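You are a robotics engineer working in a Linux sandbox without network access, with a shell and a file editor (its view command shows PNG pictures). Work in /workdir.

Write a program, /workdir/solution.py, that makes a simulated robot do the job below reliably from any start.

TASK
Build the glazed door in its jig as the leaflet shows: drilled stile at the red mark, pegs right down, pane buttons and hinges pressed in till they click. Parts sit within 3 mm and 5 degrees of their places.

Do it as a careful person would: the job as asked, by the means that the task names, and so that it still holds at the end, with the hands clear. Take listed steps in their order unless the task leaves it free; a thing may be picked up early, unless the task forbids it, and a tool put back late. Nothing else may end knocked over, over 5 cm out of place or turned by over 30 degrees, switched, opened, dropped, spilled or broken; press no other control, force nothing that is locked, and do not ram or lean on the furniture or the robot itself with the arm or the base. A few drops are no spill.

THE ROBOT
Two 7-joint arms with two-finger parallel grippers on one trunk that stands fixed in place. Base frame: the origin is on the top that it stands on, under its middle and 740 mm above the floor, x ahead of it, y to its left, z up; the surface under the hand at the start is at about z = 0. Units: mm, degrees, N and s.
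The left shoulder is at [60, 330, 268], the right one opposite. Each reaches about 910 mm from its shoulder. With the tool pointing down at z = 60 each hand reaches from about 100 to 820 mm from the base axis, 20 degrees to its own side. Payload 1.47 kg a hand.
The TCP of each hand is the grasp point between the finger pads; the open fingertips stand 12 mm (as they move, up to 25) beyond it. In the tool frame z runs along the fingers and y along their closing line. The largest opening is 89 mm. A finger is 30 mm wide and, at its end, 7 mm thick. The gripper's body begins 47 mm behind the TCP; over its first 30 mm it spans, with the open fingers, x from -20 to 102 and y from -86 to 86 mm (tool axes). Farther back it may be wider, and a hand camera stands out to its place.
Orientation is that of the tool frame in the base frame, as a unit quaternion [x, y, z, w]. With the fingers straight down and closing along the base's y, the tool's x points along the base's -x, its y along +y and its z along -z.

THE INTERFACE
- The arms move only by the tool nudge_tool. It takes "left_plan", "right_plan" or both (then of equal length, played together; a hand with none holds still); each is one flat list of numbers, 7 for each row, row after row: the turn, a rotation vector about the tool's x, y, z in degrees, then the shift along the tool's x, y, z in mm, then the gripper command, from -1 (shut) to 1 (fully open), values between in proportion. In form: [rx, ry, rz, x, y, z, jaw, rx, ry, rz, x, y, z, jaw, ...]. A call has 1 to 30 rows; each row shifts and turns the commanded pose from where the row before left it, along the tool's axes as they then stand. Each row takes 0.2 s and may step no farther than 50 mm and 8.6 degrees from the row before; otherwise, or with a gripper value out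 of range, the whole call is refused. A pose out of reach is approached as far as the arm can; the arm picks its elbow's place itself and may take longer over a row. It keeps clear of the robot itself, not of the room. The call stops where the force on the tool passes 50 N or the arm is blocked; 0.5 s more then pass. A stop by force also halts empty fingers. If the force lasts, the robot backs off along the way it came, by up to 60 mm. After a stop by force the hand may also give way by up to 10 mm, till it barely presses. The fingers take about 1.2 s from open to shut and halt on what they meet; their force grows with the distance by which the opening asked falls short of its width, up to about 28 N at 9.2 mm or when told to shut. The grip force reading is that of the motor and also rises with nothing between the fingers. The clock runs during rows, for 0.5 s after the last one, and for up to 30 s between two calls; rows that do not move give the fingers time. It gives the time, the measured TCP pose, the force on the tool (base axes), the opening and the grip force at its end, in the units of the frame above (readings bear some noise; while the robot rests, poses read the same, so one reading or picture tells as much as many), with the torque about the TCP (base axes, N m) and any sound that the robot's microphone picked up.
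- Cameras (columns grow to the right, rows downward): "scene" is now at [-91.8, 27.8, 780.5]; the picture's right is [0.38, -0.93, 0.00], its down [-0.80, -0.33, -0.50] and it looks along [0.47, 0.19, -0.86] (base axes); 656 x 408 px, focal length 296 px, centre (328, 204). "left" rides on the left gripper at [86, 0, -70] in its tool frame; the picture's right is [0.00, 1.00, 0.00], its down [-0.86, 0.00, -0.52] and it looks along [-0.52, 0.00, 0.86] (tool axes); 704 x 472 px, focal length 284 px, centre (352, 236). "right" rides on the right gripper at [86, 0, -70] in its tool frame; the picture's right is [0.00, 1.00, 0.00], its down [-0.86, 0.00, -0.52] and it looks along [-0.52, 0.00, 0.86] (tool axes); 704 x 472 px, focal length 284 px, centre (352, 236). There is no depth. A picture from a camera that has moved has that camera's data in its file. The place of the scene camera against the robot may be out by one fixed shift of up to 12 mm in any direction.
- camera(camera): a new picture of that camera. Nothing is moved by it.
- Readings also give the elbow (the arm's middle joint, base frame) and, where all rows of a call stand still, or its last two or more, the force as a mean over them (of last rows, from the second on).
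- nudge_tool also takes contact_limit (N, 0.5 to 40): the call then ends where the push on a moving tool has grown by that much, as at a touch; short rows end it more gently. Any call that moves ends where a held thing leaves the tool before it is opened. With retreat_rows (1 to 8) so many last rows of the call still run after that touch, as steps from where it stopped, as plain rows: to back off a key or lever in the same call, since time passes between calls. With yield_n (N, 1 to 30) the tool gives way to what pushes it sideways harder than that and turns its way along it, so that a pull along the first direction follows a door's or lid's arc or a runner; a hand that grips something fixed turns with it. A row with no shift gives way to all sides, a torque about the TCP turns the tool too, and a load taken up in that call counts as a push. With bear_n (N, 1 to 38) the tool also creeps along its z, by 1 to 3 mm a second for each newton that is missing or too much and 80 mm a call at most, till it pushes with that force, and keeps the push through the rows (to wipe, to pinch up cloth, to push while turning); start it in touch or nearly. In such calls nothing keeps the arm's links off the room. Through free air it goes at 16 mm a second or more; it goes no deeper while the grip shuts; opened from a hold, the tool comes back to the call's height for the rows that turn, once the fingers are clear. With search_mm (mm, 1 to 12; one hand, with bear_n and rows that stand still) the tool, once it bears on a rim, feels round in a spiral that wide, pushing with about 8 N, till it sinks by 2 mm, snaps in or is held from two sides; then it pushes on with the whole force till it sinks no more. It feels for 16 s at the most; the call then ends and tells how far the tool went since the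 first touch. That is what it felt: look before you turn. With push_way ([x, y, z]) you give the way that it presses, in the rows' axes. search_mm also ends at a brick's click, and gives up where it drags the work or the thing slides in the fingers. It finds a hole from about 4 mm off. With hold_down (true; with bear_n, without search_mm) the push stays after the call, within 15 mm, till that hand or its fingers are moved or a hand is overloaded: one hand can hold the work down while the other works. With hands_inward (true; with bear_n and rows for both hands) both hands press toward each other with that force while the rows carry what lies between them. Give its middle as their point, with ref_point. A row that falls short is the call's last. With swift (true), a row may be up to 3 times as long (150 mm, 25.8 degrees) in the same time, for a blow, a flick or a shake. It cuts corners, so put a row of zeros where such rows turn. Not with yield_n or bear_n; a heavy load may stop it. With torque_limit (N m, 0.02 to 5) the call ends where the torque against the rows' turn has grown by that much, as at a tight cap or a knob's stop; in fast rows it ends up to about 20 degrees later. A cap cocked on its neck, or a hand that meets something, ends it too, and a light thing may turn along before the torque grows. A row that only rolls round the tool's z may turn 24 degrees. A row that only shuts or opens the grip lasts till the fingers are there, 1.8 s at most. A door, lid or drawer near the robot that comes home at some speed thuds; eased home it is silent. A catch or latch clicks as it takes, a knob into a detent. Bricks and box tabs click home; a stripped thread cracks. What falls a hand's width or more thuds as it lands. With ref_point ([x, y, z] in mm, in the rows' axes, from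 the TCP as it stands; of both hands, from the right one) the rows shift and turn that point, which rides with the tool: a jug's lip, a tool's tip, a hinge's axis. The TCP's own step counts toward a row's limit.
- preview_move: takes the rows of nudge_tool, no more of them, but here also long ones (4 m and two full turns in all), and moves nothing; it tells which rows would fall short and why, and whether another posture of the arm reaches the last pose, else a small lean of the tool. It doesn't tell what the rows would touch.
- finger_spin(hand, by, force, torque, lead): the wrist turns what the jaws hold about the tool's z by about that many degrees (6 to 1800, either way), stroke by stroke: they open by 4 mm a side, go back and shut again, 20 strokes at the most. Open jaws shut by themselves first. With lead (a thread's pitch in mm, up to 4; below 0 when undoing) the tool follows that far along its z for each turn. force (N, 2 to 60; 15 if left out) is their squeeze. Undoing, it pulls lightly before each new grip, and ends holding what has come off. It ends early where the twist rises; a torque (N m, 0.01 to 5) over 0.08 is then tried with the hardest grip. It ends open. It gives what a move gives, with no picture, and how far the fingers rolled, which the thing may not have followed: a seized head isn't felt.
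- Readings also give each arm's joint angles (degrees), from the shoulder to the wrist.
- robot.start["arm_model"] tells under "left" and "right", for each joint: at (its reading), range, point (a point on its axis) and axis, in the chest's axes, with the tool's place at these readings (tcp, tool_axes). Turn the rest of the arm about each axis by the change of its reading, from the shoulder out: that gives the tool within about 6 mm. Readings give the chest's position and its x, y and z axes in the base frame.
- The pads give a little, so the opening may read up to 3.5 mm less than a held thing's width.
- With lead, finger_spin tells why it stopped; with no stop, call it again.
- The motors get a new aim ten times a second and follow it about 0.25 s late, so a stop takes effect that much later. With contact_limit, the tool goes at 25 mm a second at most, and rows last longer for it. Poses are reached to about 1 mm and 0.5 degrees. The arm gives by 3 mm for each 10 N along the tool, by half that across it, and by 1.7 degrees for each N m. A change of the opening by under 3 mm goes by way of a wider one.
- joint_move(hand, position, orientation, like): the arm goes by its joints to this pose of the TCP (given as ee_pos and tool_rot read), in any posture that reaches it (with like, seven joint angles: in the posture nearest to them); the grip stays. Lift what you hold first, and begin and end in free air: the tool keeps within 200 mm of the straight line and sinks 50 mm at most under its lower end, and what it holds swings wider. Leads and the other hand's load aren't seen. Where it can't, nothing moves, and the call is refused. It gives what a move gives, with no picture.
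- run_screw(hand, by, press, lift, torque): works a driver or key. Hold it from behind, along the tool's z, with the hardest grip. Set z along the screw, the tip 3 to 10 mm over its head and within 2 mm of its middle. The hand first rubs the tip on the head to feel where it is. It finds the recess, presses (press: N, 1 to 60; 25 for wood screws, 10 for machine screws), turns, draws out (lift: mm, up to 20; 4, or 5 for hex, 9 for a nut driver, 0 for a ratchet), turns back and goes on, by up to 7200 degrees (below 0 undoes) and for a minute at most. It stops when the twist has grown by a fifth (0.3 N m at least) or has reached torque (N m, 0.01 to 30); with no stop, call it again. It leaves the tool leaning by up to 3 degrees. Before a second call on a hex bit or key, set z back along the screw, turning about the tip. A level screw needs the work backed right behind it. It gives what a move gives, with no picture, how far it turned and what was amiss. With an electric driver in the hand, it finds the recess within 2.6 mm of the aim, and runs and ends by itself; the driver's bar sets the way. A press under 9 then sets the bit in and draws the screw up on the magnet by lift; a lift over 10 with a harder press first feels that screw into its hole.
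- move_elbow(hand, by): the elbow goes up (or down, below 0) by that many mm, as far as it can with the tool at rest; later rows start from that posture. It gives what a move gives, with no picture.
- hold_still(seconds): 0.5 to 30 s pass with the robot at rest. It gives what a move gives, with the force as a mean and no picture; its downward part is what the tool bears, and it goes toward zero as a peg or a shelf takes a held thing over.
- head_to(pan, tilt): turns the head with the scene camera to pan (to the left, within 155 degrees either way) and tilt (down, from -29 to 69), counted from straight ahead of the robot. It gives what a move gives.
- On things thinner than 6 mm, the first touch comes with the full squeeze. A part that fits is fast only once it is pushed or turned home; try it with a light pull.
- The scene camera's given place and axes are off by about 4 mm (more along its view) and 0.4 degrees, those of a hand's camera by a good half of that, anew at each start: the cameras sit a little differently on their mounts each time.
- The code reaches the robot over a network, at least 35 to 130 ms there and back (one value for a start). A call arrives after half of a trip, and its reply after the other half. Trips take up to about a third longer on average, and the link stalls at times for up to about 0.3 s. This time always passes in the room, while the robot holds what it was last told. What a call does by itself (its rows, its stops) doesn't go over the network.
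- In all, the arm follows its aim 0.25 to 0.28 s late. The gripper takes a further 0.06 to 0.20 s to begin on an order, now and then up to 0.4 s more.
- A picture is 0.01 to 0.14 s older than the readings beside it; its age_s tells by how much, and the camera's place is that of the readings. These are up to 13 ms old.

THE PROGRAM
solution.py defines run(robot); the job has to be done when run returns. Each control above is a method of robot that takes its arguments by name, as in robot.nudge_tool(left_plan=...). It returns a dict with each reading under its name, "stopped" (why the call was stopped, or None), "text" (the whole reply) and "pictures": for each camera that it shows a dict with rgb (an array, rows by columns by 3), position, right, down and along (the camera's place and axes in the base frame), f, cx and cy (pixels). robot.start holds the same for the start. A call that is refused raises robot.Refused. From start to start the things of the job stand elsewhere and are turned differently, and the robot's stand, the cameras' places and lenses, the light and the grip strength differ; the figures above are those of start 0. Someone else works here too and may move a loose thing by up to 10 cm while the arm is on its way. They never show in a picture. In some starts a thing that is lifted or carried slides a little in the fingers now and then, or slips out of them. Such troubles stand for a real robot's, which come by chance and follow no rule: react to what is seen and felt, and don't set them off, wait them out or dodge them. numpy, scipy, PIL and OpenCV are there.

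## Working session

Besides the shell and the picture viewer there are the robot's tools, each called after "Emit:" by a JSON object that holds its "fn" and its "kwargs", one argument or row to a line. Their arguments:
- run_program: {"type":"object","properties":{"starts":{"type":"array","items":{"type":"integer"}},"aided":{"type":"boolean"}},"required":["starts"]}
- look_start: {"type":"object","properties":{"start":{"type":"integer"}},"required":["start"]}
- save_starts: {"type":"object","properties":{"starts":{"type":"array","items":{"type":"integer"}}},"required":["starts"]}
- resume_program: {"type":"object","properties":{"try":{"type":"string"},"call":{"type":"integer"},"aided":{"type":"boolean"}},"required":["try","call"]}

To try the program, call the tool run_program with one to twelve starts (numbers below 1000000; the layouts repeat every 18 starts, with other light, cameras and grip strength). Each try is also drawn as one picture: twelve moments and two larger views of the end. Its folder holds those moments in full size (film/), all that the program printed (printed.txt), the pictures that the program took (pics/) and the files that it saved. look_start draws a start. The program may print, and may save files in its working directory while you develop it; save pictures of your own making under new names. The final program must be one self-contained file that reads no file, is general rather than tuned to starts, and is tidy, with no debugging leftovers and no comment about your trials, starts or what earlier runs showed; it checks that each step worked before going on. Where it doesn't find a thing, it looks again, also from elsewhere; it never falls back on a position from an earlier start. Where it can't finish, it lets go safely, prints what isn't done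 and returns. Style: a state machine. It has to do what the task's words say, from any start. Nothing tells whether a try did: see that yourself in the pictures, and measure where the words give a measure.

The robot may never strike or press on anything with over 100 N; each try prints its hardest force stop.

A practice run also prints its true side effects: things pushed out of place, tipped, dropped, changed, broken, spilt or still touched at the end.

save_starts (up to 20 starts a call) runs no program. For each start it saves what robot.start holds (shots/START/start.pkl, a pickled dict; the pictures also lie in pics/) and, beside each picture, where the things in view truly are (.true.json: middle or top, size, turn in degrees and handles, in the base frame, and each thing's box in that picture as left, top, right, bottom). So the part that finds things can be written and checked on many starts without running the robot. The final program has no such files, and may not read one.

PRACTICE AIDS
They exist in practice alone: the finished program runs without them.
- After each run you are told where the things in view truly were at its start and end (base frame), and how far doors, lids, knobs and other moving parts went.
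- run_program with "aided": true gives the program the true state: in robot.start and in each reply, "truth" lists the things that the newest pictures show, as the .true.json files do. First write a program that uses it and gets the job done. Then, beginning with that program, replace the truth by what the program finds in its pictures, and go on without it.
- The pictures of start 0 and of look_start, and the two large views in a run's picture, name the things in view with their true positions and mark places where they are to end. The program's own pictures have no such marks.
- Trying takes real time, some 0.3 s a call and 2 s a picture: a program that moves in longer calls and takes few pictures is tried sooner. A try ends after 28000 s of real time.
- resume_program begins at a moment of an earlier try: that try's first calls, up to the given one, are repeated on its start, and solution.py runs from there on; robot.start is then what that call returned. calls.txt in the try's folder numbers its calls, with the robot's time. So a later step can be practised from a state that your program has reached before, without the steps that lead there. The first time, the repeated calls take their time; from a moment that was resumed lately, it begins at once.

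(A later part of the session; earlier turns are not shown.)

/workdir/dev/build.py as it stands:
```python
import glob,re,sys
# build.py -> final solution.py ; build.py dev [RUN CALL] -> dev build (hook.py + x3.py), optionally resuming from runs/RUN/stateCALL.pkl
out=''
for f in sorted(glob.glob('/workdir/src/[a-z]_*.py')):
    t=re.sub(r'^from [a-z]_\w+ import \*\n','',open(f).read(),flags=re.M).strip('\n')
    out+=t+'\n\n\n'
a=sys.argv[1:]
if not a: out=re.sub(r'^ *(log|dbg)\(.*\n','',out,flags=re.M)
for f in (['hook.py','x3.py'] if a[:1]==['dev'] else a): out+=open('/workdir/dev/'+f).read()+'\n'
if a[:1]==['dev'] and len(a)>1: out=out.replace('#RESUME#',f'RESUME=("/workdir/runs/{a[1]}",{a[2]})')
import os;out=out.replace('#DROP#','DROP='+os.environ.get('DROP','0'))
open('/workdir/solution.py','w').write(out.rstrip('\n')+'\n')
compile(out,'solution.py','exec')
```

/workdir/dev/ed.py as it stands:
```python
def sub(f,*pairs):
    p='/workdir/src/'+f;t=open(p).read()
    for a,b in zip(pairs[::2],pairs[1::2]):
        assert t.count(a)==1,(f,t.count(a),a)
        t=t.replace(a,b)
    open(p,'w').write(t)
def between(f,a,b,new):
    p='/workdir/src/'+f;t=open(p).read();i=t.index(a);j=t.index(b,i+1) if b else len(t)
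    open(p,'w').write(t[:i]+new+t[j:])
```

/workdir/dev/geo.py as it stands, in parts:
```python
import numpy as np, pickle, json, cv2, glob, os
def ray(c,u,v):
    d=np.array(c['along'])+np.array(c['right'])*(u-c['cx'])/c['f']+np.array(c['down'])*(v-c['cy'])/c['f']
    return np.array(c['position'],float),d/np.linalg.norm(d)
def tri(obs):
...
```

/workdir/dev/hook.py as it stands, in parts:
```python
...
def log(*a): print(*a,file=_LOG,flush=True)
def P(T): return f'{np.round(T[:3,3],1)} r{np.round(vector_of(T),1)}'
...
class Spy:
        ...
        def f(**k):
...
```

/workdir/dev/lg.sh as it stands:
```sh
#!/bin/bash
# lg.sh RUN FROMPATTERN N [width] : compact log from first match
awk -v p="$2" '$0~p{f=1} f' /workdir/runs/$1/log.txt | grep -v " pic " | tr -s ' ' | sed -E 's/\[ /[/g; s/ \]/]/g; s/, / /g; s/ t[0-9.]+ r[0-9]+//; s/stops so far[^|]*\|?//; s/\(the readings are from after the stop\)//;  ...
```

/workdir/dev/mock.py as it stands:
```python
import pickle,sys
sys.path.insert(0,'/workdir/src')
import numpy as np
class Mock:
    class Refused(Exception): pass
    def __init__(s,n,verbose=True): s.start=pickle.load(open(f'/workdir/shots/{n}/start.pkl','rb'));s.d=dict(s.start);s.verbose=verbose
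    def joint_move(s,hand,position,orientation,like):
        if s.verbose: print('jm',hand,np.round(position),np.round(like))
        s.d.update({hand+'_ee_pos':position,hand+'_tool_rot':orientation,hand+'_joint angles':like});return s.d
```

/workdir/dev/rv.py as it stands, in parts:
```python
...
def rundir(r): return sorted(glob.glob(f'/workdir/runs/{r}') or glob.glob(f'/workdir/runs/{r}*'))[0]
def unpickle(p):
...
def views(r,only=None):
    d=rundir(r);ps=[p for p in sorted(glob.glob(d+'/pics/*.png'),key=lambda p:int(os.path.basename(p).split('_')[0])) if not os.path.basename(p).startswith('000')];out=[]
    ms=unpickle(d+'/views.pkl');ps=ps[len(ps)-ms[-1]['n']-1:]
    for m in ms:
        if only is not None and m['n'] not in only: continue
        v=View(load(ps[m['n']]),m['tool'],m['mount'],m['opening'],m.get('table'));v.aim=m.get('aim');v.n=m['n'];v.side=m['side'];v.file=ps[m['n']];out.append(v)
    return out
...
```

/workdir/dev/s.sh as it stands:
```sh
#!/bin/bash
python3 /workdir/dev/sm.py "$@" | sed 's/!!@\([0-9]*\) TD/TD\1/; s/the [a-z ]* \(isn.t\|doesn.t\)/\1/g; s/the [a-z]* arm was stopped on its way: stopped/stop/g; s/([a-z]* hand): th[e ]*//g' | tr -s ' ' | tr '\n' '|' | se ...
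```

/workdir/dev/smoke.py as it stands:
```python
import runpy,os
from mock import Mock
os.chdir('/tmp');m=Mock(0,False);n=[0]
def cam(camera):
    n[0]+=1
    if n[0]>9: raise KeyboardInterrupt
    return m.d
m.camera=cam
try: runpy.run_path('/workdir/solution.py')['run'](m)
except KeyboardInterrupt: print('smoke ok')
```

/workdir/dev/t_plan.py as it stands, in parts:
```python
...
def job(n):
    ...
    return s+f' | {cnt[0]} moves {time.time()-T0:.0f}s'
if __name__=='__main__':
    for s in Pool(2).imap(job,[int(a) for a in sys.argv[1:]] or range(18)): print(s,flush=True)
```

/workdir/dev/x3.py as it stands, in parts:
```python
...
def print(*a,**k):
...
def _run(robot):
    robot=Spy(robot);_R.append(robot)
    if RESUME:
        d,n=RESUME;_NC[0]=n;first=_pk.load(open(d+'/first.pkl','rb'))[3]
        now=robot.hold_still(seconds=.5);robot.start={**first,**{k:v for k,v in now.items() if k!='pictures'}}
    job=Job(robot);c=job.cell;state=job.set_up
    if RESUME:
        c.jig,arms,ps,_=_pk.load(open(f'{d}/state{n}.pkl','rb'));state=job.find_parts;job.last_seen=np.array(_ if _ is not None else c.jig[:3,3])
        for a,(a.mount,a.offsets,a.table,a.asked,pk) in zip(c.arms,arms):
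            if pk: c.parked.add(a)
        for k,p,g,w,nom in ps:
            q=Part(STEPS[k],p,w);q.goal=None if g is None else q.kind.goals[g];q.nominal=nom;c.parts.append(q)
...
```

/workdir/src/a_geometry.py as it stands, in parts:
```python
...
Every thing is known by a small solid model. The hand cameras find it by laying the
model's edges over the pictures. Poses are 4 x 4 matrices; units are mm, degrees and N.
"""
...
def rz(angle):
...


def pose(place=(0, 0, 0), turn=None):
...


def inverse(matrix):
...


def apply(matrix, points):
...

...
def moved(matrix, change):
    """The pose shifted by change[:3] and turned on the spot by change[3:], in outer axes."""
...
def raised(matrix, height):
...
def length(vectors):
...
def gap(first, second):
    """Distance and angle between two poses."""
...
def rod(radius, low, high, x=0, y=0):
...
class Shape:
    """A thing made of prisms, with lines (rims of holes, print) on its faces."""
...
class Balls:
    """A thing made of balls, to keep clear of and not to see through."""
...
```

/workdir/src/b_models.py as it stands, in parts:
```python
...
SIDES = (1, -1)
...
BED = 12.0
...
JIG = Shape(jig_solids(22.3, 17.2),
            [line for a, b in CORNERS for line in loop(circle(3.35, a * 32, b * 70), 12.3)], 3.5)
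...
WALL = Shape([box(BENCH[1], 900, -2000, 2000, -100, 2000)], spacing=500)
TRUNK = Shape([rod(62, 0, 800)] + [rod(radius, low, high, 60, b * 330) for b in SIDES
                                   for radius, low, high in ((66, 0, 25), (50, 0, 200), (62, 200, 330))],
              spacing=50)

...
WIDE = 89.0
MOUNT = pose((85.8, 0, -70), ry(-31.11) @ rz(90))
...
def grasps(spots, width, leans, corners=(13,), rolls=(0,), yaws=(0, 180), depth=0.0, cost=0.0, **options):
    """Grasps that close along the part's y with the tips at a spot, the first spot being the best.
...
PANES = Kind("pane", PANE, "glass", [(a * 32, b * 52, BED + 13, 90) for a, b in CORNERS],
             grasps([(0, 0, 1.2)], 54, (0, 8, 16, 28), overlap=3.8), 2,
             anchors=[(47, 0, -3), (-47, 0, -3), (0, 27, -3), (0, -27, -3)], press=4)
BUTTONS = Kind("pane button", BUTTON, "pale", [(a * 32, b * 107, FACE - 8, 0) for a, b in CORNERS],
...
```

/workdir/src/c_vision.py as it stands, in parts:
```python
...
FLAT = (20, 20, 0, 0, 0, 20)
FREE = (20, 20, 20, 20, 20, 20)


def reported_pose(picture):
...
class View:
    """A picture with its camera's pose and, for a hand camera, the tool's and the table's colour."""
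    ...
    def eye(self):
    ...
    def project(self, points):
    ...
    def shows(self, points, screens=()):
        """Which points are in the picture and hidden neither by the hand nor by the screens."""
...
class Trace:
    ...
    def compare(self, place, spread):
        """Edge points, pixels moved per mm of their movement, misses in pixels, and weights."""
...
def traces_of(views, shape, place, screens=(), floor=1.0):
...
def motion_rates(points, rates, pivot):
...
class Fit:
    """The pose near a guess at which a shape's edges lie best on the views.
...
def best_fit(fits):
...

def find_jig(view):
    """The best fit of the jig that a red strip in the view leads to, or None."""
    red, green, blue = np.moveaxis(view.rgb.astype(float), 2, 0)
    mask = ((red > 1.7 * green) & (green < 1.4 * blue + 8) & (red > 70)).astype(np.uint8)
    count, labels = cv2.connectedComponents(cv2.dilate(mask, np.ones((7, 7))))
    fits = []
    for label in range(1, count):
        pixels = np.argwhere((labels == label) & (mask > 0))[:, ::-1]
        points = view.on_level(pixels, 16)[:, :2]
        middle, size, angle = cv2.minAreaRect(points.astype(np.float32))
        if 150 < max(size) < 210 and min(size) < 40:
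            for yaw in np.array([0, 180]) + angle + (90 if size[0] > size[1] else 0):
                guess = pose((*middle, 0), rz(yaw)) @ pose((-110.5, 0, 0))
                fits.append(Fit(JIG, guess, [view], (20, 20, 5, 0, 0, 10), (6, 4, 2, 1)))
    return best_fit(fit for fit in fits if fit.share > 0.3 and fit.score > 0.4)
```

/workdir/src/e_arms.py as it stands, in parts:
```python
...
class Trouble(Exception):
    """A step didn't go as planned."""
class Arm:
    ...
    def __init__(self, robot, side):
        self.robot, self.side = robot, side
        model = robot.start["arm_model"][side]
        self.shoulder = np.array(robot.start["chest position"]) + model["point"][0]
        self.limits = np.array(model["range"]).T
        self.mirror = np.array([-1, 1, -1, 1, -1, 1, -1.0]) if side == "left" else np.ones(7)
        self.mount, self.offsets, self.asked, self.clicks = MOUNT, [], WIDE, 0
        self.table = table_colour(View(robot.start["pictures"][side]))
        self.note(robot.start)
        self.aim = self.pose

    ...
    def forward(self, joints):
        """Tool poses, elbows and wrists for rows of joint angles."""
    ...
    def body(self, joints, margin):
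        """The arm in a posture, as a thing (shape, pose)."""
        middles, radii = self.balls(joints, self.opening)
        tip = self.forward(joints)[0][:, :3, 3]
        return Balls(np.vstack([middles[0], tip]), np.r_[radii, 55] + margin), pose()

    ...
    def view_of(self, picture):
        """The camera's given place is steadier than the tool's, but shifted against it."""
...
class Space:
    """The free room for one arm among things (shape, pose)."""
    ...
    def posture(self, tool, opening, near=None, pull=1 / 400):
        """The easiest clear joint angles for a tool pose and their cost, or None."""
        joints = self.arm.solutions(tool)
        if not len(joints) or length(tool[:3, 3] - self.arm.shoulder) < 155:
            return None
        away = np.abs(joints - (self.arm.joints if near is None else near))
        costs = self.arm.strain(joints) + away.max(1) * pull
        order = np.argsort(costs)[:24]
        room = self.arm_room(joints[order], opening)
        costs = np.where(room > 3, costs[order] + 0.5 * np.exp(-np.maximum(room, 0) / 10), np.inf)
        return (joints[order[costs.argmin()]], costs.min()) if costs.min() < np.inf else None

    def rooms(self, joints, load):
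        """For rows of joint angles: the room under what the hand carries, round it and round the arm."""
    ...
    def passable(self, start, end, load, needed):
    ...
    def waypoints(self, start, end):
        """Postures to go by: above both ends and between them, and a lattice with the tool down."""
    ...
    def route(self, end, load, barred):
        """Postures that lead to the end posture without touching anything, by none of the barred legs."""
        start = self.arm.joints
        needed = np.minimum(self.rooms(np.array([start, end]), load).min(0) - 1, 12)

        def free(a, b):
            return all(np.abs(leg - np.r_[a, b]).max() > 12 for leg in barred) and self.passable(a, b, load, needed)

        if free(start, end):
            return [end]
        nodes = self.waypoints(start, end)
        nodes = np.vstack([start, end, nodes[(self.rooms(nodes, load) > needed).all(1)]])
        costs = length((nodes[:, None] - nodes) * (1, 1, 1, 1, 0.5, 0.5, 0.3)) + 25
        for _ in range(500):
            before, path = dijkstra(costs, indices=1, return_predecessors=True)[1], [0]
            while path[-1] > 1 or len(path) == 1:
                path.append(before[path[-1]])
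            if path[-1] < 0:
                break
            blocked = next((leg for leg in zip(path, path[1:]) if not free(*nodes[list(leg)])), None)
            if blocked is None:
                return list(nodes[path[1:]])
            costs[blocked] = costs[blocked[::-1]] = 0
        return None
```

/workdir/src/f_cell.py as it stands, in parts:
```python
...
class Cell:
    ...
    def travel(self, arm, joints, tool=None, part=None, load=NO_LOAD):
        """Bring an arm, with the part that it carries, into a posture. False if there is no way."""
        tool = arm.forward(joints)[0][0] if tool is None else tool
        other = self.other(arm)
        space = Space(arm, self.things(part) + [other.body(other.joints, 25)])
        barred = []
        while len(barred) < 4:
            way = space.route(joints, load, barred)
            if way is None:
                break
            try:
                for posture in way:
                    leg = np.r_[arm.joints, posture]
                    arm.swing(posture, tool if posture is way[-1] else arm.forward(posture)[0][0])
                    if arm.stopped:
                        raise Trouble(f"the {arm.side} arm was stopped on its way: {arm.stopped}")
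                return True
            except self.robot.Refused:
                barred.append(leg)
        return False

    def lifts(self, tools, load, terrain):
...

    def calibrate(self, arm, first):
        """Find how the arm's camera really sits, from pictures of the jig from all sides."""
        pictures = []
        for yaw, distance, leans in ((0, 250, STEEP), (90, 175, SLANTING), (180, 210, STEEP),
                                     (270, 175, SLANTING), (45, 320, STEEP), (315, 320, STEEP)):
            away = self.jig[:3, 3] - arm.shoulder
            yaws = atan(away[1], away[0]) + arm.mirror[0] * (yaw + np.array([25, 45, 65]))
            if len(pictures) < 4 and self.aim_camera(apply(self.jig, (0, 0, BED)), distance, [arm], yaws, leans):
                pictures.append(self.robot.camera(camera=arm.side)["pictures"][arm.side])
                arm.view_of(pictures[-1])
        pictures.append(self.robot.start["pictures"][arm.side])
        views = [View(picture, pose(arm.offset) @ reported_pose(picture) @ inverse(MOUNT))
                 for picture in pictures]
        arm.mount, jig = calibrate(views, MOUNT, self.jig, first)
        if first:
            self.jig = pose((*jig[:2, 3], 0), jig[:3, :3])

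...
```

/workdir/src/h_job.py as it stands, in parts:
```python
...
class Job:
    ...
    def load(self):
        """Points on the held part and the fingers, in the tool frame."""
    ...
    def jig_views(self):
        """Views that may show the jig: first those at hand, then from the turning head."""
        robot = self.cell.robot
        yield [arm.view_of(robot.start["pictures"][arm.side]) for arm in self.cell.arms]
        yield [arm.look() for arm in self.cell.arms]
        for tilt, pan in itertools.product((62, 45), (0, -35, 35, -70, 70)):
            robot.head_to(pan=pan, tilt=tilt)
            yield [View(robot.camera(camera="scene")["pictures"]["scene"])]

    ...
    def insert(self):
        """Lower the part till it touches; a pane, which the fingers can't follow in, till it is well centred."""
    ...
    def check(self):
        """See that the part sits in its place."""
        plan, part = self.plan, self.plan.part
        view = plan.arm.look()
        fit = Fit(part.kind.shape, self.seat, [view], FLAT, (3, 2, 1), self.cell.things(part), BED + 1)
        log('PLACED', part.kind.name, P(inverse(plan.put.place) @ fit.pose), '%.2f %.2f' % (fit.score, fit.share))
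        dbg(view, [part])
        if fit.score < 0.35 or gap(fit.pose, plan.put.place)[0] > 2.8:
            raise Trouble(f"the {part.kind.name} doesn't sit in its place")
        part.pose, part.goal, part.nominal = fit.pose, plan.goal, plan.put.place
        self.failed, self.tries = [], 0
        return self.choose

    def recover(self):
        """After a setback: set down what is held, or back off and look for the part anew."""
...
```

```bash
cd /workdir/dev && cat > cal.py <<'E'
from rv import *
def calset(d):
    jig,arms,_,start=pickle.load(open(d+'/first.pkl','rb'));ms=unpickle(d+'/views.pkl')
    ps=[p for p in sorted(glob.glob(d+'/pics/*.png'),key=lambda p:int(os.path.basename(p).split('_')[0])) if not os.path.basename(p).startswith('000')][:ms[0]['n']]
    out={}
    for side in dict.fromkeys(p.split('_')[-1][:-4] for p in ps):
        a=arms[side=='right'];pics=[load(p) for p in ps if side in p]+[start['pictures'][side]]
        out[side]=(pics,np.array(a[1]),a[0])
    return jig,out
if __name__=='__main__':
  for r in sys.argv[1:]:
    jig,out=calset(rundir(r))
    for side,(pics,offs,mount) in out.items():
        print(side,offs[:7].round(1).tolist(),np.median(offs,0))
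        vs=[View(p,pose(np.median(offs,0))@reported_pose(p)@inverse(MOUNT),mount) for p in pics]
        print([round(float(Fit(JIG,jig,[v],(0,)*6,(1,)).score),2) for v in vs],[(f.pose[:3,3].round(1).tolist(),round(float(f.score),2)) for f in map(find_jig,vs) if f])
E
python3 cal.py 016_start53 016_start43
```

```text
left [[0.5, -1.0, -0.5], [0.4, -0.6, -0.9], [0.6, -1.1, -0.8], [0.4, -1.0, -0.6], [0.8, -0.9, -0.2], [0.5, -0.8, -0.3]] [ 0.51 -0.92 -0.55]
[0.22, 0.07, 0.36, 0.71, 0.67] [([277.7, 58.9, -0.7], 0.74), ([282.1, 61.5, -0.8], 0.75), ([281.9, 58.6, 0.1], 0.71), ([282.1, 58.2, -0.7], 0.69)]
right [[0.3, 0.2, 0.4], [0.4, 0.4, 0.5], [0.1, 0.4, 0.3], [0.7, 0.6, 0.2], [-0.1, 0.7, -0.1], [0.7, 1.1, 0.3], [0.2, 0.4, 0.1]] [0.31 0.4  0.21]
[0.32, 0.34, 0.21, 0.22, 0.59] [([279.8, 61.0, -3.0], 0.77), ([279.4, 59.1, -3.0], 0.8), ([281.8, 58.9, -2.0], 0.77), ([281.9, 60.4, -2.4], 0.68)]
right [[-0.4, 0.0, 0.1], [-0.3, -0.5, 0.3], [-0.2, 0.1, -0.2], [-0.2, 0.1, 0.0], [0.1, 0.3, -0.0], [0.0, -0.4, 0.2], [-0.7, -0.1, 0.5]] [0.   0.06 0.08]
[0.33, 0.42, 0.11, 0.23, 0.65] [([510.9, -322.5, -1.7], 0.76), ([509.0, -322.1, 0.1], 0.71), ([511.7, -325.0, -0.0], 0.66)]
left [[-0.2, 0.7, -0.5], [-0.1, 0.8, -0.3], [-0.0, 0.4, -0.0], [-0.3, 0.8, -0.0], [-0.5, 0.6, -0.6], [0.1, 0.4, -0.5], [0.2, 0.5, -0.6]] [-0.11  0.59 -0.54]
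[0.3, 0.12, 0.51, 0.46, 0.42] [([669.2, -173.4, -1.8], 0.48), ([507.7, -323.4, -1.7], 0.69), ([511.2, -325.3, -0.1], 0.64), ([511.1, -325.4, -0.3], 0.58), ([510.4, -324.4, -0.2], 0.62)]
```

```bash
cd /workdir && cat > /tmp/e.py <<'E'
import sys;sys.path.insert(0,'/workdir/dev')
from ed import *
t=open('/workdir/src/c_vision.py').read()
a=t.index('def calibrate(');b=t.index('def find_jig')
t=t[:a]+'''def gauge(views, jig, jig_is_rough):
    """The camera's true mount and the fit of the jig, from one hand's views of the empty jig.

    Where each view by itself puts the jig gives a first idea; then all edges are fitted at once.
    """
    freedom = np.r_[(10, 10, 0.2, 0, 0, 5) if jig_is_rough else (0.3, 0.3, 0.2, 0, 0, 0.1),
                    (3, 3, 3, 0.3, 0.3, 0.3)]
    normal, pull = np.eye(12), np.zeros(12)
    for view in views:
        fit = best_fit(Fit(JIG, pose((x, y, 0)) @ jig, [view], (8, 8, 5, 0, 0, 1), (4, 3, 2, 1))
                       for x, y in itertools.product((-7, -2.5, 2.5, 7), repeat=2))
        rows = np.c_[np.eye(3, 6), -view.tool[:3, :3], np.zeros((3, 3))] * freedom
        weighted = rows.T * 4 * fit.share * (fit.score > JIG_SCORE)
        normal, pull = normal + weighted @ rows, pull + weighted @ (fit.pose - jig)[:3, 3]
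    change = np.zeros(12)
    for spread in (4, 3, 2, 2, 1, 1, 1, 1):
        change = change + np.linalg.solve(normal, pull)
        place, mount = moved(jig, (change * freedom)[:6]), moved(MOUNT, (change * freedom)[6:])
        normal, pull = np.eye(12), -change
        for view in views:
            view.pose = view.tool @ mount
        for trace in traces_of(views, JIG, place):
            points, rates, misses, weights = trace.compare(place, spread)
            own = motion_rates(points, rates, trace.view.eye) @ np.kron(np.eye(2), trace.view.tool[:3, :3])
            rows = np.c_[motion_rates(points, rates, place[:3, 3]), -own] * freedom
            weighted = rows.T * weights / (3 * spread) ** 2
            normal, pull = normal + weighted @ rows, pull + weighted @ misses
    return mount, Fit(JIG, place, views, np.zeros(6), (1,))


'''+t[b:]
t=t.replace('''FREE = (20, 20, 20, 20, 20, 20)
''','''FREE = (20, 20, 20, 20, 20, 20)
JIG_SCORE = 0.5
''')
t=t.replace('''                fits.append(Fit(JIG, guess, [view], (20, 20, 5, 0, 0, 10), (6, 4, 2, 1)))
    return best_fit(fit for fit in fits if fit.share > 0.3 and fit.score > 0.4)''',
'''                bed = apply(guess, [(70, y, BED) for y in range(-80, 81, 10)])
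                columns, rows = view.project(bed[view.shows(bed)]).astype(int).T
                if (green - 0.97 * red)[rows, columns].sum() > 0:
                    fits += [Fit(JIG, guess @ pose((0, y, 0)), [view], (20, 20, 5, 0, 0, 10), (6, 4, 2, 1))
                             for y in (0, -8, 8)]
    return best_fit(fit for fit in fits if fit.share > 0.3 and fit.score > 0.8 * JIG_SCORE)''')
t=t.replace('"""The best fit of the jig that a red strip in the view leads to, or None."""','"""The best fit of the jig that a red strip beside a green bed leads to, or None."""')
open('/workdir/src/c_vision.py','w').write(t)
sub('f_cell.py','''        arm.mount, jig = calibrate(views, MOUNT, self.jig, first)
        if first:
            self.jig = pose((*jig[:2, 3], 0), jig[:3, :3])''','''        arm.mount, jig = gauge(views, self.jig, first)
        log('GAUGE', arm.side, P(jig.pose), jig.score, (arm.mount - MOUNT)[:3, 3])
        if jig.score < JIG_SCORE:
            raise Trouble(f"the {arm.side} camera's views of the jig don't agree")
        if first:
            self.jig = raised(jig.pose, -jig.pose[2, 3])''')
E
python3 /tmp/e.py 2>&1 | tail -3; cd dev; cat > /tmp/c.py <<'E'
import sys;sys.path.insert(0,'/workdir/dev')
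from cal import *
import time
for d in sorted(glob.glob('/workdir/runs/01[356]*')):
    jig,out=calset(d);first=True;s=''
    for side,(pics,offs,mount) in out.items():
        vs=[View(p,pose(np.median(offs,0))@reported_pose(p)@inverse(MOUNT)) for p in pics]
        if first: jig=best_fit(find_jig(View(o[0][-1])) for o in out.values()).pose;jig[2,3]=0
        m,f=gauge(vs,jig,first);jig=raised(f.pose,-f.pose[2,3]);first=False
        s+=f' {side[0]} {jig[:2,3].round(1)} {f.score:.2f} d{(m-mount)[:3,3].round(1)}'
    print(d[-8:],s)
E
python3 /tmp/c.py | tr -s ' '; python3 t_jig.py 2>&1 | tail -3
```

```text
3_start0 l [329.9 110.3] 0.73 d[-0. 0. -0.] r [329.9 110.2] 0.69 d[ 0.1 0. -0. ]
3_start1 l [279.7 60. ] 0.76 d[-0. -0. -0.] r [279.6 60.1] 0.75 d[-0.1 -0. -0.2]
3_start4 r [ 473.9 -290. ] 0.70 d[ 0. -0. -0.] l [ 473.6 -290.1] 0.75 d[ 0. -0. 0.1]
5_start0 l [330. 110.2] 0.74 d[-0. 0. -0.1] r [329.7 110.3] 0.68 d[0.1 0.1 0.1]
_start10 l [330.1 10.2] 0.66 d[-0. -0. 0.2] r [330.2 10.2] 0.67 d[ 0.1 -0. 0.2]
_start13 r [330.2 -90.4] 0.69 d[ 0. -0. 0.1] l [330. -90.3] 0.74 d[ 0. 0. -0.]
_start36 l [329.9 110.1] 0.71 d[-0. 0.1 -0. ] r [329.7 110.4] 0.72 d[-0.1 0.1 -0.2]
_start37 l [280. 60.1] 0.68 d[ 0.8 0.2 -0.4] r [280.1 60.2] 0.73 d[-0. 0. -0.]
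_start38 l [279.9 60.2] 0.77 d[-0. -0. -0.] r [279.8 60.1] 0.75 d[-0. -0.1 -0. ]
_start43 r [ 509. -324.9] 0.73 d[ 2.7 2. -0.9] l [ 508.9 -324.9] 0.64 d[ 1.6 -1.7 -1.3]
_start49 r [329.8 -89.8] 0.74 d[ 0. -0. 0.1] l [329.9 -89.9] 0.73 d[ 0. 0. -0.1]
_start53 l [279.9 60. ] 0.72 d[ 1.7 2.4 -0.2] r [280. 59.9] 0.74 d[ 1.1 1.2 -2.6]
15 scene [271.4  58.7   8. ] -0.2 0.56 1.00 | right [277.6  61.    5.9] 0.0 0.69 0.65 | left [281.3  59.1   0.7] 0.1 0.67 0.56 0.4
16 scene [325.5  12.9   7. ] 0.1 0.52 1.00 | right [330.6  11.8   0.4] -0.1 0.68 0.57 | left [331.5   7.   -4.3] -0.2 0.54 0.68 0.5
17 scene [277.4  64.2  10.2] -0.1 0.54 1.00 | right [281.7  60.7  -3.2] -0.2 0.69 0.59 | left [280.8  57.7   1.8] 0.1 0.65 0.57 0.5
```

```bash
cd /workdir && cat > /tmp/e.py <<'E'
import sys;sys.path.insert(0,'/workdir/dev')
from ed import *
sub('h_job.py','''        yield [arm.view_of(robot.start["pictures"][arm.side]) for arm in self.cell.arms]
''','','first those at hand, then from','first from the hands, then from')
sub('b_models.py','''TRUNK = Shape([rod(62, 0, 800)] + [rod(radius, low, high, 60, b * 330) for b in SIDES
                                   for radius, low, high in ((66, 0, 25), (50, 0, 200), (62, 200, 330))],
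              spacing=50)''','''TRUNK = Shape([rod(60, 0, 120), rod(50, 0, 300, -25), rod(70, 300, 800, -85)]
              + [rod(66, 0, 330, 60, b * 330) for b in SIDES], spacing=50)''',
'''             grasps([(0, 0, 1.2)], 54, (0, 8, 16, 28), overlap=3.8), 2,
''','''             grasps([(x, 0, 1.2) for x in (0, 26, -26, 41, -41)], 54, (0, 8, 16, 28), overlap=3.8), 2,
''')
sub('e_arms.py','''        tip = self.forward(joints)[0][:, :3, 3]
        return Balls(np.vstack([middles[0], tip]), np.r_[radii, 55] + margin), pose()''',
'''        tip, axle = self.forward(joints)[0][:, :3, 3], rz(joints[0] * self.mirror[0]) @ (0, 48, 0)
        return Balls(np.vstack([middles[0], tip, self.shoulder + axle, self.shoulder - axle]),
                     np.r_[radii, 55, 55, 55] + margin), pose()''',
'''self.asked, self.clicks = MOUNT, [], WIDE, 0''','''self.asked, self.clicks, self.refused = MOUNT, [], WIDE, 0, []''',
'''        if not len(joints) or length(tool[:3, 3] - self.arm.shoulder) < 155:
''','''        if not len(joints) or length(tool[:3, 3] - self.arm.shoulder) < 155 \\
                or any(np.less(gap(tool, refused), (22, 12)).all() for refused in self.arm.refused):
''')
sub('f_cell.py','''        barred = []
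        while len(barred) < 4:''','''        barred = []
        while len(barred) < 4 and sum((leg[7:] == joints).all() for leg in barred) < 2:''',
'''                barred.append(leg)
        return False''','''                barred.append(leg)
        arm.refused.append(tool)
        return False''')
sub('h_job.py','''        self.failed, self.tries = [], 0
        return self.choose''','''        self.failed, self.tries = [], 0
        for arm in self.cell.arms:
            arm.refused.clear()
        return self.choose''')
E
python3 /tmp/e.py 2>&1 | tail -3; grep -n -A6 "^def rod" src/a_geometry.py; cat dev/t_plan.py
```

```text
154:def rod(radius, low, high, x=0, y=0):
155-    return Prism(circle(radius, x, y), low, high, radius)
156-
157-
158-def dotted(lines, spacing):
159-    """Points along the lines, and the way that the line runs at each."""
160-    points, ways = [np.zeros((0, 3))], [np.zeros((0, 3))]
from rv import *
from mock import Mock
import json,time
from multiprocessing import Pool
JIGS={**{n:(330,110,0) for n in(0,5,6,8)},**{n:(280,60,0) for n in(1,2,3,9,11,15,17)},**{n:(330,10,0) for n in(10,12,16)},13:(330,-90,0),14:(330,-290,0),4:(474,-290,45),7:(509,-325,45)}
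HING={1:[(265,412,-81),(145,496,60)],10:[(253,521,124),(214,383,-6)],4:[(35,550,0),(239,271,90)],7:[(38,561,0),(276,352,45)],0:[(85,390,107)]}
def layout(n):
    r=Mock(n,False);c=Cell(r);x,y,a=JIGS[n];c.jig=pose((x,y,0),rz(a));th={}
    if os.path.exists(f'/workdir/dev/lay/{n}.pkl'):
        c.jig,ps=pickle.load(open(f'/workdir/dev/lay/{n}.pkl','rb'));c.parts=[Part(STEPS[k],p) for k,p in ps];return c
    for cam in['scene','left','right']:
        for t in json.load(open(f'../shots/{n}/pics/000_{cam}.true.json'))['things']: th[(t['name'],tuple(t['centre']))]=t
    K={'drilled hinge stile':DRILLED_STILE,'plain stile':PLAIN_STILE,'door rail':RAILS,'long glazing bar':LONG_BAR,'short glazing bar':SHORT_BAR,'corner peg':PEGS,'frosted pane':PANES,'pane button':BUTTONS}
    for t in th.values():
        k=K.get(t['name'])
        if k and not t['tilt']: c.parts.append(Part(k,pose(t['centre'],rz(t['yaw']+180))@pose(-k.shape.middle)))
    for x,y,a in HING.get(n,[]): c.parts.append(Part(HINGES,c.jig@pose((x,y,0),rz(a))))
    if n==10: c.parts.append(Part(BUTTONS,c.jig@pose((123.3,-20.4,12.5),turn_of((74.8,69.5,66.3)))))
    return c
def job(n):
    c=layout(n);s=f'{n}:';T0=time.time();cnt=[0];jm=c.robot.joint_move
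    def f(**k): cnt[0]+=1;return jm(**k)
    c.robot.joint_move=f
    for k in STEPS:
        s+=' '+k.name[:2].upper()
        for g in k.goals:
          for _ in range(3):
            loose=[p for p in c.parts if p.kind is k and p.goal is None]
            if not loose: break
            part=min(loose,key=lambda p:gap(p.pose,c.jig@g)[0]+1000*(not p.level))
            p=Planner(c,part,g,[]).best()
            if p is None: s+=f' NONE{part.pose[:2,3].round()}';part.pose=c.jig@g;part.goal=g;break
            a=p.arm;c.take_turn(a);s+=f' {a.side[0]}'+(f'/{acos(-p.grasp.tool[2,2]):.0f}' if p.grasp.tool[2,2]>-.999 else '')+('' if p.goal is not None else 'S')
            if c.other(a) not in c.parked: s+='!PARK'
            if not c.travel(a,p.pick.joints,p.pick.hover): s+='!GO';a.joints=p.pick.joints
            a.opening=p.grasp.width;c.robot.d[a.side+'_grip_width']=a.opening
            held=inverse(p.grasp.tool);load=np.vstack([apply(held,k.shape.points[::3]),finger_points(a.opening)]);ter=Terrain(c.things(part),12)
            up=raised(p.pick.tool,np.clip(c.lifts(p.pick.tool[None],load,ter)[0],2,62));q=a.follow([up]);a.aim=up
            if q is not None: a.joints=q[0]
            def sl(*tools,**o): a.joints=a.follow(tools)[-1];a.aim=tools[-1];sl.n=len(tools);sl.h=max(apply(t,load)[:,2].min() for t in tools);return True
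            a.slide=sl
            if c.glide(a,p.put.tool,load,ter): s+=f'({sl.n},{sl.h:.0f})' if sl.n>45 or sl.h>62 else ''
            else:
                W=list(level_ways(a.aim,p.put.tool));L=[c.lifts(w,load,ter) for w in W];ok=[w for w,l in zip(W,L) if l.max()<110]
                for w in ok: w[:,2,3]+=c.lifts(w,load,ter).max()
                F=[j for j in (a.follow([*w,p.put.tool]) for w in ok) if j is not None]
                s+=f'!NG';print(n,k.name,a.side,p.pick.tool[:2,3].round(),'L0 %.0f'%L[0][0],len(ok),len(F),a.joints.round().astype(int),p.put.joints.round().astype(int),flush=True)
                if not c.travel(a,p.put.joints,p.put.hover,part,load[::3]): s+='!CARRY';a.joints=p.put.joints
            part.pose=p.put.place;part.goal=p.goal
            if p.goal is not None: break
    return s+f' | {cnt[0]} moves {time.time()-T0:.0f}s'
if __name__=='__main__':
    for s in Pool(2).imap(job,[int(a) for a in sys.argv[1:]] or range(18)): print(s,flush=True)
```

```bash
cd /workdir/dev && mkdir -p lay && cat > mklay.py <<'E'
from rv import *
for d in sorted(glob.glob('/workdir/runs/0[1-9]*/first.pkl')):
    jig,arms,ps,_=pickle.load(open(d,'rb'))
    if len(ps)==20 and all(p[2] is None for p in ps): pickle.dump((jig,[p[:2] for p in ps]),open(f"lay/{int(d.split('start')[1].split('/')[0])%18}.pkl",'wb'))
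print(sorted(int(f[:-4]) for f in os.listdir('lay')))
E
python3 mklay.py; OMP_NUM_THREADS=1 timeout 570 python3 t_plan.py 2>&1 | cut -c1-170 | sed 's/DR . PL . RA//; s/PE \([lr] \)\{4\}//'
```

```text
[0, 1, 2, 4, 13, 17]
0:  l l PE l l l/20 l LO r SH r PA r l l l PA l l l l HI l!GO l(27,87) | 33 moves 31s
1:  l/30 l(39,69) LO r SH r PA l l l/28 l PA l l r r HI l l | 38 moves 21s
3 drilled stile right [254. 262.] L0 277 0 0 [  72   38    0   87    0   56 -111] [ 48  14   5 122  -2  44 -36]
2:  l/15 l(53,39) LO r SH r PA r l/8 l l PA l l r r HI l l(32,86) | 34 moves 21s
3: DR r!NG PL l/15 RA l/15 LO r SH r PA r l l l PA l HI | 25 moves 10s
6 drilled stile right [274. 332.] L0 277 0 0 [  72   56    0   55    0   69 -108] [ 46  25   6 105  -3  50 -36]
4:  r r LO r/20S(56,55) r SH r/15 PA r/8 r r/8 r/8 PA r r r r HI r(53,53) r | 26 moves 19s
5:  l/15 l PE l l l/20 l LO r SH r PA r r r l PA l l HI | 24 moves 10s
6: DR r!NG PL l RA l l PE l l l/20 l LO r SH r(25,80) PA r l l l PA l l HI | 27 moves 10s
7:  r/15 r LO r/15 SH r/33S(39,81) r PA r r r/8 r/28 PA r HI r r(35,87) | 25 moves 14s
8: DR r PL l/15 RA l l PE l l l/20 l LO r SH r PA r l l r PA r r HI | 28 moves 12s
9:  l l LO r SH r PA l l/8 l l PA l l HI | 25 moves 13s
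10 pane button right [459. -11.] L0 0 30 0 [ 43  16  -3 132 -66  20 105] [ -10   16   -7  136   64   74 -153]
10:  l l LO r SH r PA r l l/8 r PA r r/124S!NG l/30 HI l l(33,87) | 35 moves 46s
11: DR r PL l/15 RA l l/15 LO r SH r PA l l l l PA l l HI | 28 moves 15s
12:  l/15 l LO r SH r PA r l r l/8 PA l l HI | 30 moves 14s
13:  l l/15 LO r SH l PA r/8 l r/16 r PA r r r r HI l l(35,87) | 35 moves 20s
14:  l r PE r r l r/20 LO r SH r PA r r r r PA r r HI | 27 moves 16s
15 plain stile right [250. 337.] L0 277 0 0 [71 55  5 57 -4 68 75] [ 64  -1   5 141   0  40 -21]
17 drilled stile right [269. 274.] L0 277 0 0 [  69   41    2   81   -2   58 -105] [ 46  14   7 122  -2  44 -36]
15: DR r PL r!NG RA l l LO r SH r PA l l/8 l l/16 PA l l HI | 29 moves 15s
16:  l/15 l/15 LO r SH r PA r l l/8 r PA r r HI | 26 moves 12s
17: DR r!NG PL l RA l/15 l LO r SH l(18,129) PA l l/8 l l/16 PA l l r r/15 HI l l(28,87) | 35 moves 30s
```

```bash
cd /workdir/dev && cat > /tmp/c.py <<'E'
import sys;sys.path.insert(0,'/workdir/dev')
from t_plan import *
r0=Space.route
def r1(self,end,load,barred):
    w=r0(self,end,load,barred)
    if w is None:
        s=self.arm.joints;print(s.round(),end.round(),self.arm.forward(np.array([s,end]))[0][:,:3,3].round().tolist(),self.rooms(np.array([s,end]),load).round(1).tolist())
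        needed=np.minimum(self.rooms(np.array([s, end]), load).min(0) - 1, 12);N=self.waypoints(s,end);N=N[(self.rooms(N,load)>needed).all(1)]
        print(len(N),sum(self.passable(s,n,load,needed) for n in N),sum(self.passable(n,end,load,needed) for n in N))
    return w
Space.route=r1
print(job(0))
E
OMP_NUM_THREADS=1 python3 /tmp/c.py; ./lg.sh 016_start37 'STATE approach 8[0-9] rail' 5 130 | head -5;  ./lg.sh 016_start37 'STATE approach 92' 5 130 | head -5;./lg.sh 016_start37 'STATE approach 101' 5 130 | head -5
```

```text
[  16.   38.   53.  108.  142.  -53. -107.] [-24.  -5.  -2. 141.  -0.  44.  81.] [[305.0, 1.0, 75.0], [413.0, 506.0, 123.0]] [[9.2, 6.5, 40.5], [17.8, 20.0, 45.0]]
236 5 212
0: DR r PL l RA l l PE l l l/20 l LO r SH r PA r l l l PA l l l l HI l!GO l(27,87) | 33 moves 34s
STATE approach 92 rail left [0. 3. 29.] lean 0 cost 1.3 
 #93 nudge l [278.3 177.9 100.5] F [0.1 0.9 -0.1] w 64.4 
TROUBLE no way to the rail
STATE recover 93
 #94 nudge l [278.3 177.9 100.5] F [-0.3 -0.7 0.0] w 64.4 
STATE approach 101 rail left [0. 3. 29.] lean 0 cost 1.7 
 #102 nudge l [457.1 661.2 200.8] F [0.5 -0.3 -0.5] w 64.4 
 #103 joint l [433.3 632.0 90.8] F [0.0 0.4 0.5] w 64.4 [-39 13 0 125 0 42 -33] 
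sight [-0.3 -0. 0.] r[0. 0. 0.] 2.26
 #105 nudge l [432.2 631.5 53.3] F [0.1 -0.3 0.1] w 64.4 
```

```bash
cd /workdir/dev && sed -i 's/for _ in range(500):/for _ in range(2000):/' ../src/e_arms.py; OMP_NUM_THREADS=1 python3 /tmp/c.py; cd ..; python3 dev/build.py dev && python3 dev/smoke.py | tail -1
```

```text
[  16.   38.   53.  108.  142.  -53. -107.] [-24.  -5.  -2. 141.  -0.  44.  81.] [[305.0, 1.0, 75.0], [413.0, 506.0, 123.0]] [[9.2, 6.5, 40.5], [17.8, 20.0, 45.0]]
236 5 212
0: DR r PL l RA l l PE l l l/20 l LO r SH r PA r l l l PA l l l l HI l!GO l(27,87) | 33 moves 38sTraceback (most recent call last):
  File "/workdir/dev/smoke.py", line 9, in <module>
    try: runpy.run_path('/workdir/solution.py')['run'](m)
         ~~~~~~~~~~~~~~~~~~~~~~~~~~~~~~~~~~~~~~~~~~~~~^^^
  File "/workdir/solution.py", line 1982, in run
    raise SystemError(msg)
SystemError: AttributeError("'Mock' object has no attribute 'head_to'")[('<genexpr>', 1718), ('jig_views', 1631), ('f', 1950)]
```

Emit:
{"fn": "run_program", "kwargs": {
  "starts": [37,43,49,53]
}}

```text
start 37: the program ran to its end; ended at 821 s after 452 calls; force stops 0; side effects: none; picture: runs/020_start37/film.png
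truly, at the start (base frame, mm): drilled hinge stile middle [272.0, 266.0, 9.0], turned 0.0 degrees; plain stile middle [293.0, 344.0, 9.0], turned -1.0 degrees; door rail middle [158.0, 442.0, 9.0], turned -9.0 degrees; door rail middle [433.0, 632.0, 9.0], turned -174.0 degrees; long glazing bar middle [347.0, -231.0, 9.0], turned -84.0 degrees; short glazing bar middle [471.0, -236.0, 9.0], turned 34.0 degrees; corner peg middle [440.0, 207.0, 21.0], turned -90.0 degrees; frosted pane middle [191.0, -189.0, 16.0], turned -90.0 degrees; corner peg middle [440.0, 165.0, 21.0], turned -90.0 degrees; frosted pane middle [189.0, -320.0, 16.0], turned -87.0 degrees; corner peg middle [440.0, 123.0, 21.0], turned -90.0 degrees; frosted pane middle [275.0, -193.0, 16.0], turned -87.0 degrees; corner peg middle [440.0, 81.0, 21.0], turned -90.0 degrees; frosted pane middle [264.0, -326.0, 16.0], turned -89.0 degrees; pane button middle [440.0, 39.0, 17.0], turned -90.0 degrees; pane button middle [440.0, -3.0, 17.0], turned -90.0 degrees
truly, at the end (base frame, mm): drilled hinge stile middle [357.0, 60.0, 21.0], turned -90.0 degrees; plain stile middle [203.0, 60.0, 21.0], turned 90.0 degrees; door rail middle [280.0, 177.0, 21.0], turned 0.0 degrees; door rail middle [280.0, -57.0, 21.0], turned 180.0 degrees; long glazing bar middle [281.0, 60.0, 21.0], turned -90.0 degrees; short glazing bar middle [281.0, 60.0, 21.0], turned -180.0 degrees; corner peg middle [200.0, 180.0, 29.0], turned -102.0 degrees; frosted pane middle [312.0, 7.0, 27.0], turned -90.0 degrees; frosted pane middle [189.0, -320.0, 16.0], turned -87.0 degrees; corner peg middle [200.0, -60.0, 29.0], turned -101.0 degrees; frosted pane middle [312.0, 112.0, 27.0], turned -90.0 degrees; frosted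 pane middle [264.0, -326.0, 16.0], turned -89.0 degrees; pane button middle [440.0, 39.0, 17.0], turned -90.0 degrees; pane button middle [440.0, -3.0, 17.0], turned -90.0 degrees; pane button middle [440.0, -45.0, 17.0], turned -90.0 degrees; pane button middle [403.0, -131.0, 11.0], turned 43.0 degrees
Not done: pane, pane, pane button, pane

start 43: the program ran to its end; ended at 834 s after 505 calls; force stops 0; side effects: none; picture: runs/020_start43/film.png
truly, at the start (base frame, mm): drilled hinge stile middle [378.0, -159.0, 9.0], turned 45.0 degrees; plain stile middle [318.0, -97.0, 9.0], turned 47.0 degrees; door rail middle [100.0, -91.0, 9.0], turned -149.0 degrees; door rail middle [243.0, -444.0, 9.0], turned 143.0 degrees; long glazing bar middle [784.0, -482.0, 9.0], turned -56.0 degrees; short glazing bar middle [908.0, -353.0, 9.0], turned -178.0 degrees; corner peg middle [518.0, -108.0, 21.0], turned -45.0 degrees; frosted pane middle [623.0, -570.0, 16.0], turned -41.0 degrees; corner peg middle [548.0, -138.0, 21.0], turned -45.0 degrees; frosted pane middle [715.0, -659.0, 16.0], turned -44.0 degrees; corner peg middle [578.0, -168.0, 21.0], turned -45.0 degrees; frosted pane middle [679.0, -514.0, 16.0], turned -53.0 degrees; corner peg middle [607.0, -197.0, 21.0], turned -45.0 degrees; frosted pane middle [782.0, -602.0, 16.0], turned -51.0 degrees; pane button middle [621.0, -247.0, 10.0], turned -110.0 degrees; pane button middle [667.0, -257.0, 17.0], turned -45.0 degrees
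truly, at the end (base frame, mm): drilled hinge stile middle [564.0, -270.0, 21.0], turned -45.0 degrees; plain stile middle [454.0, -380.0, 21.0], turned 135.0 degrees; door rail middle [592.0, -408.0, 21.0], turned -135.0 degrees; door rail middle [427.0, -242.0, 21.0], turned 45.0 degrees; long glazing bar middle [509.0, -325.0, 21.0], turned -45.0 degrees; short glazing bar middle [509.0, -325.0, 21.0], turned -135.0 degrees; frosted pane middle [569.0, -339.0, 27.0], turned -45.0 degrees; frosted pane middle [450.0, -312.0, 27.0], turned -45.0 degrees; frosted pane middle [495.0, -266.0, 27.0], turned -45.0 degrees; frosted pane middle [523.0, -384.0, 27.0], turned -45.0 degrees; pane button middle [456.0, -227.0, 33.0], turned 1.0 degrees; pane button middle [411.0, -272.0, 33.0], turned 30.0 degrees; cup hinge middle [454.0, 118.0, 31.0], turned 52.0 degrees; cup hinge middle [139.0, 99.0, 31.0], turned -57.0 degrees
Not done: pane button, hinge, hinge

start 49: the program ran to its end; ended at 848 s after 529 calls; force stops 0; side effects: none; picture: runs/020_start49/film.png
truly, at the start (base frame, mm): drilled hinge stile middle [337.0, 119.0, 9.0], turned -2.0 degrees; plain stile middle [346.0, 196.0, 9.0], turned -3.0 degrees; door rail middle [331.0, 271.0, 9.0], turned -1.0 degrees; door rail middle [253.0, 377.0, 9.0], turned -1.0 degrees; long glazing bar middle [416.0, -388.0, 9.0], turned -90.0 degrees; short glazing bar middle [101.0, -166.0, 9.0], turned -53.0 degrees; corner peg middle [490.0, 57.0, 21.0], turned -90.0 degrees; frosted pane middle [257.0, -338.0, 16.0], turned -93.0 degrees; corner peg middle [490.0, 15.0, 21.0], turned -90.0 degrees; frosted pane middle [237.0, -470.0, 16.0], turned -92.0 degrees; corner peg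 middle [490.0, -27.0, 21.0], turned -90.0 degrees; frosted pane middle [329.0, -339.0, 16.0], turned -90.0 degrees; corner peg middle [490.0, -69.0, 21.0], turned -90.0 degrees; frosted pane middle [329.0, -475.0, 16.0], turned -85.0 degrees; pane button middle [490.0, -111.0, 17.0], turned -90.0 degrees; pane button middle [490.0, -153.0, 17.0], turned -90.0 degrees
truly, at the end (base frame, mm): drilled hinge stile middle [407.0, -90.0, 21.0], turned -90.0 degrees; plain stile middle [253.0, -90.0, 21.0], turned 90.0 degrees; door rail middle [330.0, 27.0, 21.0], turned 0.0 degrees; door rail middle [330.0, -207.0, 21.0], turned -180.0 degrees; long glazing bar middle [330.0, -90.0, 21.0], turned -90.0 degrees; short glazing bar middle [330.0, -90.0, 21.0], turned 0.0 degrees; corner peg middle [250.0, 30.0, 29.0], turned -78.0 degrees; frosted pane middle [362.0, -142.0, 27.0], turned -90.0 degrees; corner peg middle [410.0, 30.0, 29.0], turned -79.0 degrees; frosted pane middle [298.0, -38.0, 27.0], turned 90.0 degrees; frosted pane middle [363.0, -37.0, 27.0], turned -90.0 degrees; corner peg middle [410.0, -210.0, 29.0], turned -79.0 degrees; frosted pane middle [299.0, -142.0, 27.0], turned -90.0 degrees; pane button middle [362.0, 17.0, 33.0], turned -58.0 degrees; pane button middle [298.0, 17.0, 33.0], turned -89.0 degrees; pane button middle [362.0, -197.0, 33.0], turned -59.0 degrees

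start 53: the program ran to its end; ended at 856 s after 462 calls; force stops 0; side effects: none; picture: runs/020_start53/film.png
truly, at the start (base frame, mm): drilled hinge stile middle [268.0, 276.0, 9.0], turned -3.0 degrees; plain stile middle [309.0, 354.0, 9.0], turned -2.0 degrees; door rail middle [265.0, 422.0, 9.0], turned 0.0 degrees; door rail middle [321.0, 600.0, 9.0], turned -128.0 degrees; long glazing bar middle [442.0, -271.0, 9.0], turned -111.0 degrees; short glazing bar middle [97.0, -58.0, 9.0], turned 111.0 degrees; corner peg middle [440.0, 207.0, 21.0], turned -90.0 degrees; frosted pane middle [195.0, -195.0, 16.0], turned -88.0 degrees; corner peg middle [440.0, 165.0, 21.0], turned -90.0 degrees; frosted pane middle [191.0, -321.0, 16.0], turned -90.0 degrees; corner peg middle [440.0, 123.0, 21.0], turned -90.0 degrees; frosted pane middle [272.0, -185.0, 16.0], turned -94.0 degrees; corner peg middle [440.0, 81.0, 21.0], turned -90.0 degrees; frosted pane middle [278.0, -300.0, 15.0], turned -83.0 degrees; pane button middle [440.0, 39.0, 17.0], turned -90.0 degrees; pane button middle [440.0, -3.0, 17.0], turned -90.0 degrees
truly, at the end (base frame, mm): drilled hinge stile middle [357.0, 60.0, 21.0], turned -90.0 degrees; plain stile middle [203.0, 60.0, 21.0], turned 90.0 degrees; door rail middle [280.0, 178.0, 21.0], turned 0.0 degrees; door rail middle [281.0, -57.0, 21.0], turned -180.0 degrees; long glazing bar middle [281.0, 60.0, 21.0], turned -90.0 degrees; short glazing bar middle [281.0, 59.0, 21.0], turned -180.0 degrees; corner peg middle [200.0, 180.0, 29.0], turned -102.0 degrees; frosted pane middle [313.0, 7.0, 27.0], turned -90.0 degrees; frosted pane middle [191.0, -321.0, 16.0], turned -90.0 degrees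; corner peg middle [200.0, -60.0, 29.0], turned -102.0 degrees; frosted pane middle [313.0, 112.0, 27.0], turned -90.0 degrees; frosted pane middle [249.0, 113.0, 27.0], turned -90.0 degrees; pane button middle [440.0, 39.0, 17.0], turned -90.0 degrees; pane button middle [440.0, -3.0, 17.0], turned -90.0 degrees; pane button middle [440.0, -45.0, 17.0], turned -90.0 degrees; pane button middle [431.0, -114.0, 10.0], turned 156.0 degrees
Not done: pane, pane button, pane button
```

```bash
cd /workdir; dev/s.sh 020_ | cut -c1-1300
```

```text
== 020_start37 22 moves #451 t821.0 r1003| #258 pane l 1.4 t3.1 t0.0 =>-0.2,-0.1 0.87| #285 pane l8 LEFT !!@93 stop in row 15 LEFT i| #328 pane l28 !!@103 the fingers met something beside the pane i| #345 pane l28 !!@107 the fingers met something beside the pane i| #362 pane l28 !!@111 the fingers met something beside the pane i| #379 pane l28 !!@115 the fingers met something beside the pane i| #396 pane r16 REF !!@119 the fingers met something beside the pane i| #411 pane r16 !!@123 the fingers met something beside the pane i| #425 pane l28 !!@127 the fingers met something beside the pane i| #442 pane r16 !!@131 the fingers met something beside the pane GIVEUP|
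== 020_start43 24 moves #503 t834.0 r1071| #78 rail r15 SLID@35(2,7,-0d 0.15>0.78) 9.1 W0.2 p1.1 =>-0.0,-0.2 0.93| #97 rail r !!@41 isn't where it was i| #108 rail r30 !!@43 no way to the rail i| #116 rail r15 REF REF !!@45 no way to the rail i| #126 rail r STAGE !!@47 no way to the rail i| #134 rail l22 STAGE 0.7 i| #294 short bar r33 STAGE SLID@103(0,4,-5d 0.33>0.42) -2.2 i| #388 pane r8 0.5 0.8 0.7 0.5 t0.1 t0.1 =>1.1,-0.1 0.92| #481 button r SNAP -0.1 =>-0.2,0.1 0.69 i GIVEUP|
== 020_start49 25 moves #528 t847.5 r1097| #32 drilled stile r LEFT !!@16 isn't in the fingers as it should be i| #65 plain stile l LEFT !!@27 isn't in the fingers as it should be i| #79 plain stile r !!@31 isn't in the fingers as it should be i| #206 peg l SLID@72(0,-1,0d 0.35>0.5) 0.6 p7.3 t0.1 t-0.2 =>-0.5,-0.2 0.72| #277 short bar l REF 12.3 W-0.2 p0.0 =>-0.7,0.5 0.87| #380 pane r LEFT !!@117 stop in row 15 LEFT i| #488 hinge l SLID@152(5,10,-11d 0.25>0.58) 13.1 SNAP S2.5 =>-0.4,-0.4 0.56|
== 020_start53 22 moves #460 t855.5 r1108| #263 pane l 1.0 0.7 0.4 0.5 t0.0 t0.0 =>0.1,-0.5 0.8| #317 pane l SLID@102(1,4,-12d 0.34>0.5) SLID@103(4,1,-3d 0.5>0.6) 2.1 t2.9 t2.9 t2.8 t0.0 =>1.3,0.8 0.51| #343 pane l16 !!@107 the fingers met something beside the pane i| #358 pane l16 !!@111 the fingers met something beside the pane i| #375 pane l16 !!@115 the fingers met something beside the pane i| #391 pane l16 !!@119 the fingers met something beside the pane i| #407 pane r REF REF !!@121 no way to the pane i| #417 pane l16 !!@125 the fingers met something beside the pane i| #434 pane l16 !!@129 the fingers met something beside the pane i| #451 pane r !!@133 the fingers met something beside the pane GIVEUP|
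```

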